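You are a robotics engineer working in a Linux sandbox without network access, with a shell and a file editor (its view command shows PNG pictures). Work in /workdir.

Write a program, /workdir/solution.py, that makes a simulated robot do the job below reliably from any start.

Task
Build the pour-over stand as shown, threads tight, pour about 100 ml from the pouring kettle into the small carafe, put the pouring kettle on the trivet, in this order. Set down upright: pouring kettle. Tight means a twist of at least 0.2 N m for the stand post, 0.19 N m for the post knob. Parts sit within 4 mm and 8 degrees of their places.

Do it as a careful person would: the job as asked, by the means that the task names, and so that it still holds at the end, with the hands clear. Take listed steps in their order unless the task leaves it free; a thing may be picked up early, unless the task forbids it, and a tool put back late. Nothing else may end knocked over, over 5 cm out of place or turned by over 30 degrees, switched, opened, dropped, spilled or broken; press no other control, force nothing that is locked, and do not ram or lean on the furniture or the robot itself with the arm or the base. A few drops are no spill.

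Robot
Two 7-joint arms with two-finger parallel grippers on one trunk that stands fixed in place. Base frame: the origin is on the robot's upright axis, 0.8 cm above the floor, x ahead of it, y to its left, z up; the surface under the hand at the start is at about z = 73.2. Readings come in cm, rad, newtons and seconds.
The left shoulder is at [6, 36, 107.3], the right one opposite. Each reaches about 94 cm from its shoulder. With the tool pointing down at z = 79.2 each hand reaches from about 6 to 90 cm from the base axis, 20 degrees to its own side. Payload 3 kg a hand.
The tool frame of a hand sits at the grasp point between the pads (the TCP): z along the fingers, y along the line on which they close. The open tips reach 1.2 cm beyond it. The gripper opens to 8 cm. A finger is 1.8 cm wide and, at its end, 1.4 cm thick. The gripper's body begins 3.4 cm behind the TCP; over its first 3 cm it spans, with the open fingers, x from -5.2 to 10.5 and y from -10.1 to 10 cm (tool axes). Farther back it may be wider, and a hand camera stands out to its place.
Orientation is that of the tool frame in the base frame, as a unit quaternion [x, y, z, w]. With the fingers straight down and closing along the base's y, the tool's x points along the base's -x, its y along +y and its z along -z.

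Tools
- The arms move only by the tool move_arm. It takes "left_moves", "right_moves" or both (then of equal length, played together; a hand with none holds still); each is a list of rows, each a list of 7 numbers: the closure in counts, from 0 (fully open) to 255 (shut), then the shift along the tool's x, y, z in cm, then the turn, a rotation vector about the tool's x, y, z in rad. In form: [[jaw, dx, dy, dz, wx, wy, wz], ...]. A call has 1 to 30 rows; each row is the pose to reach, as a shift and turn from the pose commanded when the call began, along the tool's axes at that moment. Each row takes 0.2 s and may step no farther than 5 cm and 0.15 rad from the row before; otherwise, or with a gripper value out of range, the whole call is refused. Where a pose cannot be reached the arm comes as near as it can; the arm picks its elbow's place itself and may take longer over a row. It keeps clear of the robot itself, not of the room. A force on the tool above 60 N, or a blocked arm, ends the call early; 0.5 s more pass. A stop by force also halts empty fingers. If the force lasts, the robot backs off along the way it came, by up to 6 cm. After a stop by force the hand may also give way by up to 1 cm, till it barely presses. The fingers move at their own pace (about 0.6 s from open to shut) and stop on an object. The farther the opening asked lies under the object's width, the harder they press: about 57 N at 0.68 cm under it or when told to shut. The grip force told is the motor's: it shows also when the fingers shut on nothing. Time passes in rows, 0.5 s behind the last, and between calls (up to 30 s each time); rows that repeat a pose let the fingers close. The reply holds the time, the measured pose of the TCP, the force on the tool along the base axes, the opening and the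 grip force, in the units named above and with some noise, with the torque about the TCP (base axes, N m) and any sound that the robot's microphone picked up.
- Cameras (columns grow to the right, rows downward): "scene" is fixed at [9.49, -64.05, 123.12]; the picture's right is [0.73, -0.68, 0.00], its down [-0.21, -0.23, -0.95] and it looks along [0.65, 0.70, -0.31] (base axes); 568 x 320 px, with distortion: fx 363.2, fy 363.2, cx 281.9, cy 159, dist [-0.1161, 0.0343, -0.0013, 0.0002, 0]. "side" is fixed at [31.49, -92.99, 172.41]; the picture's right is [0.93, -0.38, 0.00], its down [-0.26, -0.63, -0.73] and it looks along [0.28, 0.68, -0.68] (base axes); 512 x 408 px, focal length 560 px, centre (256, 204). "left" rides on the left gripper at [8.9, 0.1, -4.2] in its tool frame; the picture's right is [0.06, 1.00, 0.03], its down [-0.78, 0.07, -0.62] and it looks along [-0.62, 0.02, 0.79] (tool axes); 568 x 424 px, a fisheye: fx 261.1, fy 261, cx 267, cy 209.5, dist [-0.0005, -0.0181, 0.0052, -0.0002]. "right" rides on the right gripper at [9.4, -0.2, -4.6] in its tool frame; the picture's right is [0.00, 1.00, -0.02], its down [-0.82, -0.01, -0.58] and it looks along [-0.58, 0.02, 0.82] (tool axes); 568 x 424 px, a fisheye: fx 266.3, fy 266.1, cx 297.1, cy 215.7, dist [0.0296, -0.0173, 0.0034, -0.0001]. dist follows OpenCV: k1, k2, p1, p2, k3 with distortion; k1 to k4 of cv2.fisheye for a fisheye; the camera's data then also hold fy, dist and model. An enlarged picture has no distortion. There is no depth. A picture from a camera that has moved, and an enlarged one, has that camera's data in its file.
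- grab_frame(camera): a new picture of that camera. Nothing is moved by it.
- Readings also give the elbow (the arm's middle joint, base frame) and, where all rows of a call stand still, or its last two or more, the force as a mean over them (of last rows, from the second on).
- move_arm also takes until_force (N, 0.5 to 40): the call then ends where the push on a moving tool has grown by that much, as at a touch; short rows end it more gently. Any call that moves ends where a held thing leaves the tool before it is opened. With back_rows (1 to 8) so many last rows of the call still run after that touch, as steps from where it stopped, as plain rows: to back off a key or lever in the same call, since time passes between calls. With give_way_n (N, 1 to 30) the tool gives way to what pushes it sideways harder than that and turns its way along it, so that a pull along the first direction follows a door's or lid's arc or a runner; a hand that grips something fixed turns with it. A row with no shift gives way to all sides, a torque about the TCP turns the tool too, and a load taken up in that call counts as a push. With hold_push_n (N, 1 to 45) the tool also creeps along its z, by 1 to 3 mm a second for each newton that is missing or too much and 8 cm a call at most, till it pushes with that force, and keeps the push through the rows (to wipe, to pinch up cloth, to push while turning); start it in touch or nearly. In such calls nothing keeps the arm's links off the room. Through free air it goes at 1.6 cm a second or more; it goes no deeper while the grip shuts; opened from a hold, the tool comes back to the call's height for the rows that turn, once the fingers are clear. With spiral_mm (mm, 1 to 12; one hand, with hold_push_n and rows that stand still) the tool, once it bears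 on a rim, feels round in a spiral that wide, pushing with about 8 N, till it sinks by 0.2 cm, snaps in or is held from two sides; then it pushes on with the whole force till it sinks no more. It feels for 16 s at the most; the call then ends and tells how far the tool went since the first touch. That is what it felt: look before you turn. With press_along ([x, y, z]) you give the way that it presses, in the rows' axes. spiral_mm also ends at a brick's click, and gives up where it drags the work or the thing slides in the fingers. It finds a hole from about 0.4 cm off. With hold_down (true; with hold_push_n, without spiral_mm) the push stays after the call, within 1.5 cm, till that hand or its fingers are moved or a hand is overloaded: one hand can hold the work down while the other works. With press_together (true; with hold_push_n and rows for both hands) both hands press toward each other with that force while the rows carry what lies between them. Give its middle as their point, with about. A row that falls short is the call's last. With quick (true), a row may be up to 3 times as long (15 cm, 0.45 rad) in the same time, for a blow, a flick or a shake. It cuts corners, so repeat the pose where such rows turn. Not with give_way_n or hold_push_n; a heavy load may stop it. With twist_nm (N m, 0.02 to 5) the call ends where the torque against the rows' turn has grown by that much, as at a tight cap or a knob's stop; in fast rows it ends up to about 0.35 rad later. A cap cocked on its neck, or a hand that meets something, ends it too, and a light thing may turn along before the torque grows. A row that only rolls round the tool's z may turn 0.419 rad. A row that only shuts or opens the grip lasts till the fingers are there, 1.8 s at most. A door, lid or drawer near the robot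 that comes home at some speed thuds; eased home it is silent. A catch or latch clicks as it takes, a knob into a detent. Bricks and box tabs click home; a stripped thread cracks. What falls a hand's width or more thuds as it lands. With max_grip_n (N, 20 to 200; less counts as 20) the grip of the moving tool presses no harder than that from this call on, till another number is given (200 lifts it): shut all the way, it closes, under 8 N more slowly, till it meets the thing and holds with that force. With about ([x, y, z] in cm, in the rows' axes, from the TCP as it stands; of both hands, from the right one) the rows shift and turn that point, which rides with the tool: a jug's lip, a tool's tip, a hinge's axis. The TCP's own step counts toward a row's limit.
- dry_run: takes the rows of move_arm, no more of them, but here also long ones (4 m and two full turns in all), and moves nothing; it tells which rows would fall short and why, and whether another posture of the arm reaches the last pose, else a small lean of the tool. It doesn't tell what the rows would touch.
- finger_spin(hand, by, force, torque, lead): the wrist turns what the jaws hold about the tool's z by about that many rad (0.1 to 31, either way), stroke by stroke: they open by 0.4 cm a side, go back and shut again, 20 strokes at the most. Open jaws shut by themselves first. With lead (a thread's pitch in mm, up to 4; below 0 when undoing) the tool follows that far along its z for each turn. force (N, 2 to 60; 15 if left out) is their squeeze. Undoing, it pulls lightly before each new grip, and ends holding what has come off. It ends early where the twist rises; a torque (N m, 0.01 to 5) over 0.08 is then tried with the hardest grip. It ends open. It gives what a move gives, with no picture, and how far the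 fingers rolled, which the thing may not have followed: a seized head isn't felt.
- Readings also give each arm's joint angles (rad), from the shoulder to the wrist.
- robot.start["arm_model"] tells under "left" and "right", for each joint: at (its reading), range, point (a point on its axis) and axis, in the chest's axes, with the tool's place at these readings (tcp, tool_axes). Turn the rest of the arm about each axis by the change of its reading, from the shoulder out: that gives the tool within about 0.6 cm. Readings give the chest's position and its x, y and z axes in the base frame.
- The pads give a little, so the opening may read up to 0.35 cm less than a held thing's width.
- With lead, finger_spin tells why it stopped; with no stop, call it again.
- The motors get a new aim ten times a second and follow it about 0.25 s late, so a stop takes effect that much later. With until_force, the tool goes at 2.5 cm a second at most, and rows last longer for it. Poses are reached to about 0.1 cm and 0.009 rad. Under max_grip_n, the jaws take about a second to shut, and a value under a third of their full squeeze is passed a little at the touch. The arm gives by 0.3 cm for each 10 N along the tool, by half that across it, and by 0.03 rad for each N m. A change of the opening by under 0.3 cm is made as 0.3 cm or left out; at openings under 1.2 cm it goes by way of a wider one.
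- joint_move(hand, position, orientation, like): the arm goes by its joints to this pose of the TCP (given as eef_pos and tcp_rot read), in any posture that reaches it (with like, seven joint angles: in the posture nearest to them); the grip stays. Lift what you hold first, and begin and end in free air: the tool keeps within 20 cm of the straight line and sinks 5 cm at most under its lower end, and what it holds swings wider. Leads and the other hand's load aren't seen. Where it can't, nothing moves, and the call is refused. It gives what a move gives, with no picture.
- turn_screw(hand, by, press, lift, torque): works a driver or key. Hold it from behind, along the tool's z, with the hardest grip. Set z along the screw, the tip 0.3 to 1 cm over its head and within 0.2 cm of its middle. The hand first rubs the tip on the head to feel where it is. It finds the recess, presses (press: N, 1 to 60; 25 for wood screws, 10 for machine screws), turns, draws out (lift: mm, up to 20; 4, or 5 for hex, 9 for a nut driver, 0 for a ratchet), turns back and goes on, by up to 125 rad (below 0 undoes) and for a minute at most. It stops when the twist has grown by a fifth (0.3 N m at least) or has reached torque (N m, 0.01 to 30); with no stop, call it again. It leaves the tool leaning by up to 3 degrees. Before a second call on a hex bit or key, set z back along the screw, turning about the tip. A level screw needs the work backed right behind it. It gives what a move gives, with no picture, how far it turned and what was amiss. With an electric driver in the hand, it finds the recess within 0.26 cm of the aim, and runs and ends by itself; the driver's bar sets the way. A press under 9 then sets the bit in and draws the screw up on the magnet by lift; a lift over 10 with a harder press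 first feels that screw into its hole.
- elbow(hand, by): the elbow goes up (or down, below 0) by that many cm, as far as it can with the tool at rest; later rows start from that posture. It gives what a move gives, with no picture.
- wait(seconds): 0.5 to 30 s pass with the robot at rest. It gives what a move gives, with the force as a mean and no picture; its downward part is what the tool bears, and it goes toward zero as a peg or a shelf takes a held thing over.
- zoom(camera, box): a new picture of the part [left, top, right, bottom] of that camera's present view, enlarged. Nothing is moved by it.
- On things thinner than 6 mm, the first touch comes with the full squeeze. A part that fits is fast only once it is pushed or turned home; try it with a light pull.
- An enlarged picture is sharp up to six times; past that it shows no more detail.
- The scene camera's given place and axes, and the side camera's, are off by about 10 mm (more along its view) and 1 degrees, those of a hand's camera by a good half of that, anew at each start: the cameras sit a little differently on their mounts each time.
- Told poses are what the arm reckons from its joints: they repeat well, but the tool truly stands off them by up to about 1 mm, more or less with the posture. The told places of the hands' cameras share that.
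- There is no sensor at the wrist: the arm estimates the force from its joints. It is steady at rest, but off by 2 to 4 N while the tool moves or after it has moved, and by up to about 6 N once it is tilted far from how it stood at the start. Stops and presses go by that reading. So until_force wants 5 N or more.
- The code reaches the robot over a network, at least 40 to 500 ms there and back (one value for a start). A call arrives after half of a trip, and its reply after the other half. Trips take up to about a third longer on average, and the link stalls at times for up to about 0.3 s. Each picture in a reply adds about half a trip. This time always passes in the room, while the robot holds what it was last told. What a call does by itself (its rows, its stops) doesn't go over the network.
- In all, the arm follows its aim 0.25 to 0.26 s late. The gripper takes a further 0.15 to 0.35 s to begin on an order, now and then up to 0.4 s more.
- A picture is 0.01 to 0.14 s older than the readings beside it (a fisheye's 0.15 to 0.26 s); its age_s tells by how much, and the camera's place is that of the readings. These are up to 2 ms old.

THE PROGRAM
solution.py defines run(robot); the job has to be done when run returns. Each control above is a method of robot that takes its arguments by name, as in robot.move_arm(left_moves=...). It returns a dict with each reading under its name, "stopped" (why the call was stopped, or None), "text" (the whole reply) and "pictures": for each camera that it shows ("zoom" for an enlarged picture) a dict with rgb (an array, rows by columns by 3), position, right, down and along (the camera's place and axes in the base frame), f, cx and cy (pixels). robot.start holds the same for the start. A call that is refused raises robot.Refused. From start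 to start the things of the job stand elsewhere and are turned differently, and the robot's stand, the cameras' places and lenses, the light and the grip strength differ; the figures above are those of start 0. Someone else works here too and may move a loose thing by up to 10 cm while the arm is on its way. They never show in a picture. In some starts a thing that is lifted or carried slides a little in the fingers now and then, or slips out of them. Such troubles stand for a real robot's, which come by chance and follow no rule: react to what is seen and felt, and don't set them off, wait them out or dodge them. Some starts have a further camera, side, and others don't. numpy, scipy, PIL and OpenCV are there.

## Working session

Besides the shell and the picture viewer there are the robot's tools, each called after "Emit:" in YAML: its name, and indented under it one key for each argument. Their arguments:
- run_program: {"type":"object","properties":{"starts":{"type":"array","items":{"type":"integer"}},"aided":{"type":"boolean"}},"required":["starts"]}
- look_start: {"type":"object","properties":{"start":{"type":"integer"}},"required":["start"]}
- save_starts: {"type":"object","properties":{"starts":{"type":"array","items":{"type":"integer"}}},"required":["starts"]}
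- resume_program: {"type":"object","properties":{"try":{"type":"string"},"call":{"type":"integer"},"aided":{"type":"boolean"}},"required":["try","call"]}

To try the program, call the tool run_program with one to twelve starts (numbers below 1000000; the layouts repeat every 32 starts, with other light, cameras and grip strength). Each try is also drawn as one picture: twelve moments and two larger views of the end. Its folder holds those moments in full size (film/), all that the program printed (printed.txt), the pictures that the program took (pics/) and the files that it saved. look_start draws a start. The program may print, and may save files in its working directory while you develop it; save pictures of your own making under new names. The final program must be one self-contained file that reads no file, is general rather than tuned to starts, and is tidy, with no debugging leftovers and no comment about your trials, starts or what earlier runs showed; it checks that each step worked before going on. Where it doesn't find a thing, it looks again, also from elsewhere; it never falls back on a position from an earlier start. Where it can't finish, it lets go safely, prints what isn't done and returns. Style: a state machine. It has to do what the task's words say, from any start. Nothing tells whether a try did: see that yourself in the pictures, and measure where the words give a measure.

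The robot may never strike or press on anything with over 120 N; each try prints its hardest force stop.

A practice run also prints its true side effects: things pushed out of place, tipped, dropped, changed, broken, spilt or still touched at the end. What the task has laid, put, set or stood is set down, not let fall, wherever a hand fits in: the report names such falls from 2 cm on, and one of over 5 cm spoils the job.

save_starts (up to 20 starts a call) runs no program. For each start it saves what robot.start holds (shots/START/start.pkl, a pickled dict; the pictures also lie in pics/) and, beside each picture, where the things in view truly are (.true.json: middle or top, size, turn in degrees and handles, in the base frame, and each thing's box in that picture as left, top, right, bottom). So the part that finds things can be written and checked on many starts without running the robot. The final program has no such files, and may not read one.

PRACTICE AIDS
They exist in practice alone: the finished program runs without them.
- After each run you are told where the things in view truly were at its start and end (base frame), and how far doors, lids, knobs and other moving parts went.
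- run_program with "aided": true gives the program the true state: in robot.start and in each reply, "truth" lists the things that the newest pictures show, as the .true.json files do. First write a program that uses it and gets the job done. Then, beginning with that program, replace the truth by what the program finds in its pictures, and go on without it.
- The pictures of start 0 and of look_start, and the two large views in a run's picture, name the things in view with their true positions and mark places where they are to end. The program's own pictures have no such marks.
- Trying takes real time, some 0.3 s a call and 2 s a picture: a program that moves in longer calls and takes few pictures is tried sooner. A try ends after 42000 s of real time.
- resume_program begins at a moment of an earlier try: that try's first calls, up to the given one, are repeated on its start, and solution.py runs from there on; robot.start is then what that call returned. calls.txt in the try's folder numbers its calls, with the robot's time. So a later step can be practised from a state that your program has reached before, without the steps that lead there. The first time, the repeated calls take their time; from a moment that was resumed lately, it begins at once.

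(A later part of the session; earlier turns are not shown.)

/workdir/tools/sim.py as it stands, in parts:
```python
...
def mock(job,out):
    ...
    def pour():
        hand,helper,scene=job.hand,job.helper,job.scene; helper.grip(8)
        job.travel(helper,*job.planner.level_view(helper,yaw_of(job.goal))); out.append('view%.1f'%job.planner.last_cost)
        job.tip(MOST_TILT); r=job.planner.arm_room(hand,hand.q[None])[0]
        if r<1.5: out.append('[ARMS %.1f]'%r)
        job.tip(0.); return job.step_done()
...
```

```bash
cd /workdir && sed -n 1,290p src/h_job.py
```

```text
from g_planner import *


# ---------------------------------------------------------------- the job

WANTED_ML, ML_PER_RAD, FIRST_TILT = 100.0, 660.0, 0.1
ROUGH_TABLE = 73.8
AROUND = np.r_[np.eye(3), -np.eye(3)]
TIGHT_NM, SNUG_NM, SCREW_PUSH = 0.25, 0.38, 16.0
MOST_TROUBLES, MOST_ERRANDS = 7, 16
STEPS = {"cork pad": "lay the cork pad in the base", "carafe": "stand the carafe on the pad",
         "post": "screw the post onto the base", "brass arm": "put the brass arm on the post",
         "knob": "screw the knob onto the post", "dripper": "set the dripper in the ring",
         "water": "pour 100 ml into the carafe", "kettle": "put the kettle on the trivet"}


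State = Enum("State", "CALIBRATE SURVEY SEARCH PLAN PICK PULL LIFT CARRY AIM SEAT SCREW POUR RELEASE CHECK RECOVER LET_GO PARK END")


class Job:
    """The state machine. Each state has a method of its name, which does its work and gives the next state."""

    def __init__(self, robot):
        self.robot, self.scene = robot, Scene()
        self.hands = [Hand(robot, "left"), Hand(robot, "right")]
        self.planner = Planner(self.scene, self.hands)
        self.state, self.todo, self.lost = State.CALIBRATE, list(STEPS), []
        self.troubles = self.errands = self.misses = self.screwed = 0
        self.name, self.hand, self.width = self.todo[0], self.hands[0], 8.0
        self.grasp = self.posture = self.stops = self.goal = self.origin = None
        self.finger_pictures, self.empty, self.tilt, self.poured = [], None, FIRST_TILT, 0.0

    def run(self):
        while self.state is not State.END:
            self.state = self.advance()
        for step in self.todo:
            print("Not done:", STEPS[step])

    def advance(self):
        try:
            return getattr(self, self.state.name.lower())()
        except (Trouble, self.robot.Refused) as trouble:
            print(f"Trouble in {self.state.name}: {trouble}")
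            self.troubles += 1
            self.lost += [name for name in getattr(trouble, "lost", ()) if name not in self.lost]
            if self.state in (State.LET_GO, State.PARK):
                return State(self.state.value + 1)
            return State.RECOVER if self.troubles <= MOST_TROUBLES else State.LET_GO

    @property
    def part(self):
        return PARTS.get(self.name, STUD)

    @property
    def opening(self):
        return min(self.width + self.part.play, 8)

    @property
    def to_go(self):
        """About how far the thread has yet to be turned."""
        return 2 * np.pi * self.part.thread / THREAD_LEAD - self.screwed

    @property
    def helper(self):
        return self.planner.other(self.hand)

    # ------------------------------------------------------------ states

    def calibrate(self):
        """Finds how the cameras sit on the hands, and the base, the table and the leaflet from above."""
        self.finger_pictures, pictures = [], []
        for hand in self.hands:
            if self.troubles:
                hand.glide([pose(6 * heading(2.4 * self.troubles)) @ hand.tool], 0.5)
            own = []
            for opening, sides in ((2, [0]), (8, [-5.3, 5.3])):
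                hand.grip(opening)
                hand.stay(2)
                own += [hand.look(apply(hand.tool, [(1, y - 3.5, -3.6), (1, y + 3.5, -3.6), (1, y, 2.2)])) for y in sides]
            rough_mount(own)
            calibrate(own)
            self.finger_pictures += own
            pictures.append(hand.look())
        middle = np.r_[np.mean([place(hand.tool)[:2] for hand in self.hands], 0) + [10, 0], ROUGH_TABLE]
        self.scene.find_room(pictures, middle)
        self.troubles = 0
        return State.SURVEY

    def survey(self):
        """Looks at both sides of the base from two places each, and finds every thing of the job."""
        scene, pictures = self.scene, []
        for hand in self.hands:
            left = scene.poses["room"][:3, 1]
            target, eyes = place(scene.poses["base"]) + left * 14 * hand.outward, []
            self.make_way(hand)
            for _ in range(2):
                self.travel(hand, *self.planner.viewpoint(hand, target, [48], [58, 72], eyes, scene.poses))
                pictures += [hand.look(apply(pose(target) @ all_round(8), [30, 0, 3])), hand.look(self.outline("base"))]
                eyes.append(pictures[-1].eye)
        for _ in range(2):
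            base = max(scene.poses["base"] @ all_round(2), key=lambda at: scene.likeness("base", at, pictures[1::2], ()) or 0)
            scene.poses["base"] = calibrate(self.finger_pictures, scene.shapes["base"], base, pictures[1::2])
        scene.refit_room(pictures[::2])
        self.lost = scene.search(LOOSE, pictures[::2], place(scene.poses["base"]), 44)
        scene.note_clutter(pictures[::2])
        return State.SEARCH

    def search(self):
        """Looks for the first of the lost things from more and more places, and for others that it may have pushed away."""
        scene, pictures = self.scene, []
        if not self.lost:
            return State.PLAN
        name, free = self.lost[0], [hand for hand in self.hands if not hand.held]
        for look in range(6):
            target = place(scene.poses["base"]) + scene.poses["room"][:3, 1] * (-18 if name in LOOSE[:2] else 18)
            if name in scene.poses and look < 4:
                target = apply(scene.poses[name], scene.shapes[name].middle)
            hand = min(free, key=lambda hand: norm(hand.chain.points[0] - target))
            self.make_way(hand)
            hand.grip(8)
            eyes = [picture.eye for picture in pictures]
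            self.travel(hand, *self.planner.viewpoint(hand, target, [40, 52], [45, 60, 75], eyes, scene.poses))
            pictures.append(hand.look(target + AROUND * norm(place(hand.tool) - target) * (0.55 + 0.03 * look)))
            if look:
                doubted = self.lost + (scene.moved(pictures[-3:]) if look > 1 else [])
                names = [each for each in ["base", *LOOSE] if each in doubted]
                missing = scene.search(names, pictures[-3:], target, 20 + 5 * look, 1.19 - 0.04 * look)
                self.lost = [each for each in self.lost if each in missing]
            if name not in self.lost:
                return State.SEARCH
        raise Trouble(f"the {name} was not found")

    def plan(self):
        if not self.todo:
            return State.PARK
        if self.hand.held:
            self.measure_hold()
            return State.CARRY
        self.name = "kettle" if self.todo[0] == "water" else self.todo[0]
        if self.name in self.scene.built or (not self.part.thread and self.todo[0] != "water" and self.scene.is_seated(self.name)):
            return State.CHECK
        self.errands += 1
        if self.errands > MOST_ERRANDS:
            raise Trouble(f"moving things about does not bring the {self.name} to its place")
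        errand = self.planner.next_errand(self.name, self.todo[0] == "water")
        self.name, self.hand, self.grasp, self.width, self.posture, self.stops = errand[1:]
        return State.PICK

    def pick(self):
        hand, name, part, scene = self.hand, self.name, self.part, self.scene
        self.make_way(hand)
        hand.grip(self.opening)
        self.travel(hand, scene.poses[name] @ self.grasp @ shift(z=-BACK_OFF), self.posture)
        self.check_surroundings(hand)
        hand.way_out = hand.tool
        for distances in ([BACK_OFF - 1.5, 3.5], [0.0]):
            self.measure(hand, name)
            tool = scene.poses[name] @ self.grasp
            way = tool @ shift(z=np.negative(distances))
            if hand.follow(way, 0.12, until_force=8) and apart(hand.tool, way[-1])[0] > 0.3:
                raise Trouble(f"the hand met something on its way to the {name}", name)
        if part.thread and scene.is_seated(name):
            return State.SCREW
        hand.grip(0, part.grip)
        if self.dropped():
            raise Trouble(f"the fingers missed the {name}", name)
        if name == "base":
            return State.PULL
        astray, self.origin = place(inverse(hand.tool) @ tool), scene.poses.pop(name)
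        hand.held, hand.hold = name, shift(y=-astray[1]) @ inverse(hand.tool) @ self.origin
        return State.LIFT

    def pull(self):
        """Slides the base by its stud to where the arms reach better."""
        hand, poses = self.hand, self.scene.poses
        hold = inverse(hand.tool) @ poses["base"]
        hand.follow([self.stops[0] @ inverse(hold)], 0.06, until_force=15)
        poses["base"] = frame([*place(hand.tool @ hold)[:2], self.scene.table], UP, (hand.tool @ hold)[:3, 0])
        hand.way_out = hand.tool @ shift(z=-BACK_OFF)
        self.measure(hand, "base")
        return State.RELEASE

    def lift(self):
        """Raises the thing a little, and sets it back for another grasp if it sags in the fingers."""
        hand, name, low = self.hand, self.name, self.hand.tool
        hand.way_out = shift(z=2 if name == "kettle" else LIFT) @ low
        self.withdraw(hand)
        if self.measure_hold() > (0.2 if self.part.round else 0.07) and (name == "kettle" or self.troubles < 3):
            hand.follow([low], 0.1, until_force=14)
            self.scene.poses[name], hand.held, hand.way_out = self.origin, None, low @ shift(z=-BACK_OFF)
            self.planner.shunned.append((hand, self.posture))
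            raise Trouble(f"the {name} sags in the fingers", name)
        return State.CARRY

    def carry(self):
        hand, name, pour = self.hand, self.name, self.todo[0] == "water" and self.stops is None
        self.make_way(hand)
        goals = self.planner.goals(name, pour) if self.stops is None else self.stops
        grasp = inverse(hand.hold)
        if name == "kettle":
            cost, _, goal, way = self.planner.level_ways(hand, hand.q[None], (hand.tool @ hand.hold)[None], grasp[None], goals, pour)
            if not np.isfinite(cost):
                raise Trouble("no way was found to carry the kettle")
            hand.glide(way, 0.4)
            self.goal = goals[goal]
        else:
            cost, postures = self.planner.handle(hand, name, goals, grasp[None], self.stops is None, leeway=0.45)
            self.goal, posture = self.planner.cheapest(cost[0], postures[0], goals, f"set the {name} down")
            self.travel(hand, shift(z=rise_over(name) if self.stops is None else LIFT) @ self.goal @ grasp, posture)
        return State.POUR if pour else State.AIM

    def aim(self):
        """Brings the held thing to just over its place, by sight."""
        hand, name, part, scene = self.hand, self.name, self.part, self.scene
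        if self.measure_hold() > 0.12:
            raise Trouble(f"the {name} has turned in the fingers")
        self.check_surroundings(hand)
        if self.stops is None:
            parents = dict.fromkeys(["base"] * (name != "kettle") + [part.parent])
            on_parent = inverse(scene.poses[part.parent]) @ self.goal
            self.measure(hand, *parents)
            self.goal = scene.poses[part.parent] @ on_parent
        if name == "post":
            self.goal = pose(heading(2.4 * self.misses) * 0.11 * np.sqrt(self.misses)) @ self.goal
        hand.way_out = hand.tool
        for height in (1.3, 1.1, 0.9):
            hand.glide([shift(z=part.entry + height) @ self.goal @ inverse(hand.hold)], 0.1)
            if self.measure_hold() > 0.12:
                raise Trouble(f"the {name} has turned in the fingers")
            dev("aim", miss=self.off_goal()[:2])  # DEV
            if norm(self.off_goal()[:2]) < (0.06 if self.stops is None and name != "kettle" else 0.25):
                break
        return State.SEAT

    def seat(self):
        """Lowers the held thing till it bears, and feels for the hole if it stays high."""
        hand, name, part = self.hand, self.name, self.part
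        into_hole, halfway = self.stops is None and name != "kettle", min(0.45 * part.entry, 0.5)
        for _ in range(1 if into_hole else 2):
            if self.off_goal()[2] > 0.35:
                hand.follow([shift(z=-0.7 - self.off_goal()[2]) @ hand.tool], 0.035, until_force=6)
        if self.dropped() or abs(self.off_goal()[2]) > halfway:
            self.measure_hold()
        high = self.off_goal()[2]
        dev("seat", high=high)  # DEV
        if into_hole and high > (0.1 if name == "knob" else halfway):
            felt = hand.press_down(8, 3, spiral_mm=4)
            if part.thread and norm(aside := self.off_goal() * [1, 1, 0]) > 0.5:  # the feeling has tilted or dragged the stand
                hand.follow([pose(-aside) @ hand.tool], 0.035)
            high = self.off_goal()[2] - 0.15 * ("sank" in (felt or ""))
            dev("spiral", high=high, found=felt)  # DEV
        highest = halfway + (0.1 if part.thread else 0.15 + 0.1 * self.misses) if into_hole else 1.2
        if self.dropped() or not -0.6 < high < highest:
            self.misses += into_hole
            if into_hole and part.thread:
                hand.follow([hand.tool @ turn(z=-0.5)], 0.5)  # frees a thread that may have caught
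            raise Trouble(f"the {name} did not come to rest in its place")
        if into_hole and name == "dripper":
            self.centre_ring()
        self.scene.poses[name], self.screwed = self.goal, 0.0
        return State.SCREW if into_hole and part.thread else State.RELEASE

    def screw(self):
        """Screws the post or the knob tight. For the knob, the other hand bars the brass arm from turning along."""
        hand, helper, name, scene = self.hand, self.helper, self.name, self.scene
        spot = place(self.pose_of(name)) + UP * self.part.grasps[0, 2, 3]
        on_axis = frame(spot, -UP, hand.tool[:3, 0])
        hand.held, hand.way_out, self.lost = None, on_axis @ shift(z=-BACK_OFF), ["base", name]
        far, angle = apart(hand.tool, on_axis)
        dev("axis", far=far, angle=angle)  # DEV
        if far > 0.2 or angle > 0.035:
            hand.grip(self.opening)
            for height in (1.0, 0.0):
                hand.glide([shift(z=height) @ on_axis], 0.1)
        self.measure(hand, "base")
        if name == "knob":
            tool, posture = self.planner.backstop(helper)
            helper.grip(0, 20)
            self.travel(helper, tool @ shift(z=-BACK_OFF), posture)
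            helper.way_out, on_base = helper.tool, inverse(scene.poses["base"]) @ tool
        vain, tight, yaw = 0, False, yaw_of(scene.poses["base"])
        while not tight:
            if vain > 8:
                raise Trouble(f"the {name} does not get tight")
            if name == "knob" and apart(helper.tool, scene.poses["base"] @ on_base)[0] > 0.12:
                helper.glide([scene.poses["base"] @ on_base], 0.12)
            hand.grip(0)
            if self.dropped():
                raise Trouble(f"the fingers missed the {name}")
            torque, push = np.interp(vain, [2, 6], [SNUG_NM, TIGHT_NM]), np.interp(vain, [2, 6], [16, 8])
```

```bash
cd /workdir && sed -n 291,560p src/h_job.py
```

```text
            to_go, top = self.to_go, hand.tool[2, 3]
            most = max(to_go - 2.1, 0.22) if name == "post" and to_go > 0.3 else STROKE  # a tight post may take the base along
            yaw = yaw_of(scene.poses["base"]) if to_go > 2 else yaw
            tight = self.stroke(np.clip(STROKE - hand.wound(), 0.1, min(most, STROKE)), torque, push, yaw)
            turned = to_go - self.to_go
            dev("stroke", turned=turned, dz=top - hand.tool[2, 3], off=place(hand.tool) - spot, force=hand.reading("force"), gap=hand.gap)  # DEV
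            vain = vain + (most > 1.2) if turned < 1.2 or self.to_go < -2 * STROKE else 0
            spot[2] -= np.clip(top - hand.tool[2, 3], 0, turned * THREAD_LEAD / (2 * np.pi))
            if norm((axis := place(scene.seat(name))[:2]) - spot[:2]) > 0.35:
                spot[:2] = axis
            if tight and name == "knob":
                self.square_arm()
            hand.grip(self.width + 2)
            hand.roll(0 if tight else -hand.wound(), 0.4, 0.08 * push)  # the push has left the arm's aim below the hand
            hand.glide([frame(spot, -UP, hand.tool[:3, 0])], 0.2)
        dev("screw", to_go=self.to_go, vain=vain)  # DEV
        self.lost = []
        return State.RELEASE

    def release(self):
        hand = self.hand
        hand.grip(self.opening)
        hand.held, hand.way_out = None, hand.tool @ shift(z=-BACK_OFF)
        if self.stops is None:
            self.scene.add_to_stand(self.name)
        self.withdraw(self.helper)
        self.withdraw(hand)
        return State.CHECK if self.stops is None else State.PLAN

    def check(self):
        """Sees that the thing sits in its place."""
        scene, name, hand = self.scene, self.name, self.hand
        if self.troubles:
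            middle = apply(scene.poses[name], scene.shapes[name].middle)
            self.travel(hand, *self.planner.viewpoint(hand, middle, [28, 36], [45, 60], (), scene.built + [name]))
        picture, covers = hand.look(self.outline(name, self.part.parent)), self.covers(name)
        self.measure(hand, "trivet" if name == "kettle" else "base", picture=picture)
        freedom = (0.1, 0.1, 0.03, 0.05, 0.05, 0.2) if name == "brass arm" else (1, 1, 0.05, 0.01, 0.01, 0.2 * (name == "kettle"))
        at = scene.poses[name] = fit(scene.shapes[name], scene.poses[name], [picture], freedom, covers, scene.poses[name])
        likeness = scene.likeness(name, at, [picture], covers) or 0
        dev("check", name=name, at=at, off=place(at) - place(scene.seat(name)), rot=np.degrees(rotvec(inverse(scene.seat(name)) @ at)), like=likeness)  # DEV
        if name == "knob": dev("armyaw", rot=np.degrees(rotvec(inverse(scene.seat("brass arm")) @ fit(scene.shapes["brass arm"], scene.seat("brass arm"), [picture], (0.3, 0.3, 0.05, 0.01, 0.01, 0.2), self.covers("brass arm")))))  # DEV
        if not self.part.thread and (likeness < 0.8 or not scene.is_seated(name)):
            scene.built = [other for other in scene.built if other != name]
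            raise Trouble(f"the {name} is not in its place", name)
        scene.add_to_stand(name)
        return self.step_done()

    def pour(self):
        """Tips the kettle bit by bit over the dripper while the other hand's camera watches the level in the carafe."""
        hand, helper, scene = self.hand, self.helper, self.scene
        helper.grip(8)
        self.travel(helper, *self.planner.level_view(helper, yaw_of(self.goal)))
        base = scene.poses["base"]
        self.measure(helper, "base")
        view, carafe = self.outline("cork pad", "carafe"), scene.poses["carafe"]
        if apart(base, scene.poses["base"])[0] < 1:
            scene.move("base", base)  # so low a view tells the distance too poorly to aim the spout by
        self.empty = self.empty or (helper.look(view), carafe)
        hand.way_out, step, looks = hand.tool, 0.0, 0
        while looks or self.poured < WANTED_ML - 4:
            if not looks:
                self.tilt, expected = self.tilt + step, self.poured + step * ML_PER_RAD
            if self.tilt > MOST_TILT + 0.1:
                raise Trouble("the kettle gives too little water")
            self.measure_hold(0.3)
            self.tip(self.tilt, 0.01 * bool(looks))
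            hand.stay(10)
            wet, volumes, merit = water_levels((helper.look(view), carafe), self.empty)
            merit *= (volumes > 12) * (0.4 + 0.6 * ramp(abs(volumes - expected), 60, 25))
            self.poured = volumes[merit.argmax()] if merit.max() > 0.2 else expected * wet
            dev("pour", tilt=np.degrees(self.tilt), poured=self.poured, ml=volumes[merit.argmax()], wet=wet, merit=merit.max())  # DEV
            looks = (looks + 1) % 4 if 0 < self.poured < WANTED_ML + 18 else 0  # the water runs on for a while after each step
            step = np.clip(0.85 * (WANTED_ML + 1 - self.poured) / ML_PER_RAD, 0.007, 0.04)
        self.tip(0.0)
        hand.way_out = None
        return self.step_done()

    def recover(self):
        """Gets both hands into free air, and notes a thing that has left the fingers."""
        hand, scene = self.hand, self.scene
        if not scene.poses:
            return State.CALIBRATE
        if hand.held and self.dropped():
            at = self.pose_of(hand.held)
            fall = apply(at, scene.shapes[hand.held].hull)[:, 2].min() - scene.table
            scene.poses[hand.held] = shift(z=-fall) @ at
            self.lost, hand.held = list(dict.fromkeys([hand.held, *self.lost])), None
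            if fall < BACK_OFF and hand.way_out is None:
                hand.way_out = hand.tool @ shift(z=2 - BACK_OFF)
        if not hand.held:
            hand.grip(self.opening)
        elif self.troubles % 3 == 0:
            self.stops = self.resting_places()
        if self.posture is not None and self.troubles > bool(self.lost) + 2 * bool(hand.held):
            self.planner.shunned.append((hand, self.posture))
        for each in (self.helper, hand):
            self.withdraw(each)
        if self.troubles > 1 and hand.tool[2, 3] < scene.table + 20 and self.planner.hand_room(hand.tool[None], hand.gap)[0] < 1:
            hand.follow([shift(z=6) @ hand.tool], 0.1, until_force=8)
        return State.SEARCH if len(scene.poses) > 3 else State.SURVEY

    def let_go(self):
        """Gives up: puts a held thing down on a free place of the table, or else on what is under it."""
        hand, scene = self.hand, self.scene
        self.recover()
        if hand.held:
            self.stops = self.resting_places()
            with suppress(Trouble, self.robot.Refused):
                self.carry()
            hand.follow([shift(z=scene.table - 0.7 - (hand.tool @ hand.hold)[2, 3]) @ hand.tool], 0.08, until_force=6)
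            scene.poses[hand.held] = hand.tool @ hand.hold
            self.release()
        return State.PARK

    def park(self):
        for hand in (self.hand, self.helper) if self.scene.poses else ():
            self.make_way(hand)
        return State.END

    # ------------------------------------------------------------ what the states share

    def step_done(self):
        self.todo.pop(0)
        self.troubles = self.errands = self.misses = self.screwed = 0
        self.planner.shunned, self.stops = [], None
        return State.PLAN

    def resting_places(self):
        """Where the held thing may be put down: on the bare table, or where it lay."""
        places = self.scene.free_places(self.hand.held).reshape(-1, 4, 4)
        lay_loose = self.origin[2, 3] < self.scene.table + 0.5 or abs(self.origin[2, 2]) < 0.5
        return np.concatenate([places, [self.origin]]) if lay_loose or not len(places) else places

    def travel(self, hand, tool, posture):
        """Takes the hand through free air to the pose, in about this posture."""
        route = self.planner.route(hand, hand.chain.track(posture[None], tool[None], 6)[0][0])
        for start, goal in zip(route, route[1:]):
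            hand.swing(start, goal)
        hand.stay(1)

    def withdraw(self, hand):
        if hand.way_out is not None:
            way_out, hand.way_out = hand.way_out, None
            hand.glide([way_out if hand.held else frame(place(way_out), way_out[:3, 2], hand.tool[:3, 0])], 0.2)

    def make_way(self, hand):
        """Parks the other arm at its side, unless it holds something."""
        other = self.planner.other(hand)
        posture = np.array([0.55 * other.outward * other.chain.axes[0, 2], -0.5, 0, 1.8, 0, 1.7, np.clip(other.q[6], -2, 0.5)])
        if not other.held and abs(other.q - posture).max() > 0.25:
            self.travel(other, other.chain.forward(posture[None])[0][0], posture)

    def stroke(self, length, torque, push, yaw):
        """Turns what the fingers hold clockwise, with a push that keeps the base at its yaw. It is tight if it withstands
        the torque four times running, or if it drags the pressed base round, which takes more than a tight twist."""
        hand, scene = self.hand, self.scene
        for angle, step, twist in [(length, min(length / 7, 0.16), min(torque, 0.32)),
                                   (0.2, 0.03, torque), (0.13, 0.02, torque), (0.13, 0.02, torque)]:
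            wound = hand.wound()
            withstood = "torque" in (hand.roll(angle, step, hold_push_n=push, twist_nm=twist) or "")
            self.screwed += max(hand.wound() - wound, 0)
            self.measure(hand, "base")
            telling = self.to_go < STROKE and (withstood or angle < 0.3)
            dragged = wrap(yaw - yaw_of(scene.poses["base"])) > (0.06 if telling else 0.14)
            dev("twist", withstood=withstood, drag=np.degrees(wrap(yaw - yaw_of(scene.poses["base"]))), to_go=self.to_go)  # DEV
            if dragged or not withstood:
                return dragged
        return True

    def square_arm(self):
        """While the tight knob is held, the other hand nudges the brass arm's ring to right over the carafe."""
        scene, covers, seat = self.scene, self.covers("brass arm"), self.scene.seat("brass arm")
        for _ in range(3):
            pictures = [hand.look(self.outline("brass arm")) for hand in self.hands]
            poses = [fit(scene.shapes["brass arm"], at, pictures, (0.15, 0.15, 0.1, 0.005, 0.01, 0.1), covers, at, (0.4, 0.2, 0.1))
                     for at in seat @ turn(z=np.arange(-0.12, 0.05, 0.04))]
            merit = [scene.likeness("brass arm", at, pictures, covers) or 0 for at in poses]
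            yaw = yaw_of(inverse(seat) @ poses[np.argmax(merit)])
            dev("square", yaw=np.degrees(yaw), like=max(merit))  # DEV
            if yaw > -0.015 or max(merit) < 0.7:
                return
            self.helper.follow([seat @ turn(z=min(-yaw, 0.06)) @ inverse(seat) @ self.helper.tool], 0.05, until_force=12)

    def centre_ring(self):
        """Draws the ring back over the carafe by the dripper in it, if setting that in has pushed the brass arm the loosening way."""
        base = self.scene.poses["base"]
        aside = (inverse(base) @ self.pose_of("dripper"))[1, 3]
        dev("ring", aside=aside)  # DEV
        if aside > 0.25:
            self.hand.follow([pose(-aside * base[:3, 1]) @ self.hand.tool], 0.035, until_force=8)

    def tip(self, tilt, leeway=0.0):
        """Turns the kettle about the tip of its spout to this tilt, unless it is within the leeway of it."""
        hand = self.hand
        now = -np.arcsin((hand.tool @ hand.hold)[2, 0])
        if abs(tilt - now) > leeway:
            tilts = np.linspace(now, tilt, int(abs(tilt - now) / 0.1) + 2)[1:]
            hand.glide([self.planner.pouring(yaw_of(self.goal), each) @ inverse(hand.hold) for each in tilts], 0.2)

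    def pose_of(self, name):
        return self.hand.tool @ self.hand.hold if name == self.hand.held else self.scene.poses[name]

    def outline(self, *names):
        """Points round these things, for a picture to take in."""
        points = np.concatenate([apply(self.pose_of(name), self.scene.shapes[name].hull) for name in names])
        return (points + 1.2 * AROUND[:, None]).reshape(-1, 3)

    def covers(self, name):
        """What may hide a thing."""
        held = self.hand.held
        return self.scene.solids(name) + ([(self.scene.shapes[held], self.pose_of(held))] if held not in (None, name) else [])

    def measure(self, hand, *names, picture=None):
        """Sets the poses of resting things by a picture from close by."""
        scene, picture = self.scene, picture or hand.look(self.outline(*names))
        for name in names:
            covers = self.covers(name)
            poses = [scene.refit(name, scene.poses[name], [picture], covers, wide + (0.8, 0.4, 0.2, 0.12)) for wide in ((), (2, 1.2))]
            near, far = (scene.likeness(name, at, [picture], covers) for at in poses)
            if near is not None:
                at, likeness = (poses[1], far) if far and far > max(near + 0.08, 1) else (poses[0], near)
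                dev("measure", name=name, at=at, by=place(at) - place(scene.poses[name]), like=likeness, wide=likeness != near or None)  # DEV
                if likeness < (0.9 if name in ("base", "post", "brass arm") else 0.7) - 0.04 * self.troubles:
                    raise Trouble(f"the {name} is not where it was", "base" if name in scene.built else name)
                scene.move(name, at)

    def check_surroundings(self, hand):
        """Makes sure that the loose things in view still stand where they were seen."""
        load = [(self.scene.shapes[hand.held], self.pose_of(hand.held))] if hand.held else []
        doubted = self.scene.moved([hand.look()], load) if self.troubles < 3 else []
        if moved := [name for name in doubted if name in self.scene.moved([hand.look(self.outline(name))], load)]:
            raise Trouble(f"the {moved[0]} has been moved", *moved)

    def dropped(self):
        return abs(self.hand.gap - self.width) > 0.35

    def off_goal(self):
        return place(self.hand.tool @ self.hand.hold) - place(self.goal)

    def measure_hold(self, leeway=0.0):
        """Sees how the thing sits in the fingers, and notes a change beyond the leeway. Gives the angle by which it has turned."""
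        hand, name, scene = self.hand, self.name, self.scene
        if self.dropped():
            raise Trouble(f"the {name} has left the fingers")
        likeness, hold = seen = scene.refit_held(name, hand.hold, hand.look(self.outline(name)))
        if likeness < 1.0:
            likeness, hold = max(seen, scene.refit_held(name, hand.hold, hand.look(), True), key=lambda seen: seen[0])
        change = hold @ inverse(hand.hold)  # DEV
        dev("hold", name=name, at=hand.tool @ hold, by=place(change), rot=np.degrees(rotvec(change)), like=likeness)  # DEV
        if likeness < 0.7 - 0.1 * self.troubles:
            raise Trouble(f"the {name} is not seen in the fingers")
        angle, hull = apart(hand.hold, hold)[1], scene.shapes[name].hull
        if norm(apply(hold, hull) - apply(hand.hold, hull)).max() > leeway:
            hand.hold = hold
        return angle


def run(robot):
    Job(robot).run()
```

```bash
cd /workdir && sed -i "s/job.planner.last_cost/getattr(job.planner,'last_cost',0)/g" tools/sim.py && cd tools && time timeout 560 python sim.py 4 16 17 18 19 20 21
```

```text
4 base:Lv0.0 cork:R2.4 cara:L2.0 drip:Lv6.4 post:Lv9.1 post:L1.8 bras:L1.9 knob:L2.6 stop3.0 drip:L1.7 kett:R3.2 view3.2 | swing 155 cpu 24
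16 base:Rv0.0 cork:R2.1 cara:L2.6 post:Lv9.2 post:R1.8 bras:R2.0 knob:Lv8.0 knob:R2.5 stop5.7 drip:L1.7 kett:R5.1 view5.1 | swing 165 cpu 26
17 cork:L1.9 cara:L1.6 post:Lv8.1 post:L1.6 bras:L1.6 knob:L2.2 stop2.7 drip:L1.7 kett:Rv7.9 kett:R3.6 view3.6 | swing 122 cpu 21
18 cork:L2.7 cara:L1.6 post:Lv8.6 post:L1.6 bras:L2.5 knob:L2.1 stop2.7 drip:L1.7 kett:R3.9 view3.9 | swing 120 cpu 23
19 cork:L2.1 cara:L1.6 post:Lv8.9 post:L1.7 bras:L1.7 knob:Lv9.5 knob:L2.2 stop3.1 drip:L1.7 kett:R4.3 view4.3 | swing 153 cpu 25
20 cork:R3.7 cara:R1.9 post:Lv8.1 post:R1.6 bras:R3.0 knob:R2.1 TROUBLE SCREW: no way was found to steady the brass arm | swing 74 cpu 18
21 cork:R1.8 cara:L3.1 post:Lv8.2 post:R1.8 bras:R1.9 knob:Lv8.6 knob:R2.4 stop5.0 drip:R1.7 kett:R3.2 view3.2 | swing 146 cpu 31
real	1m39.977s
user	2m49.099s
sys	0m0.326s
```

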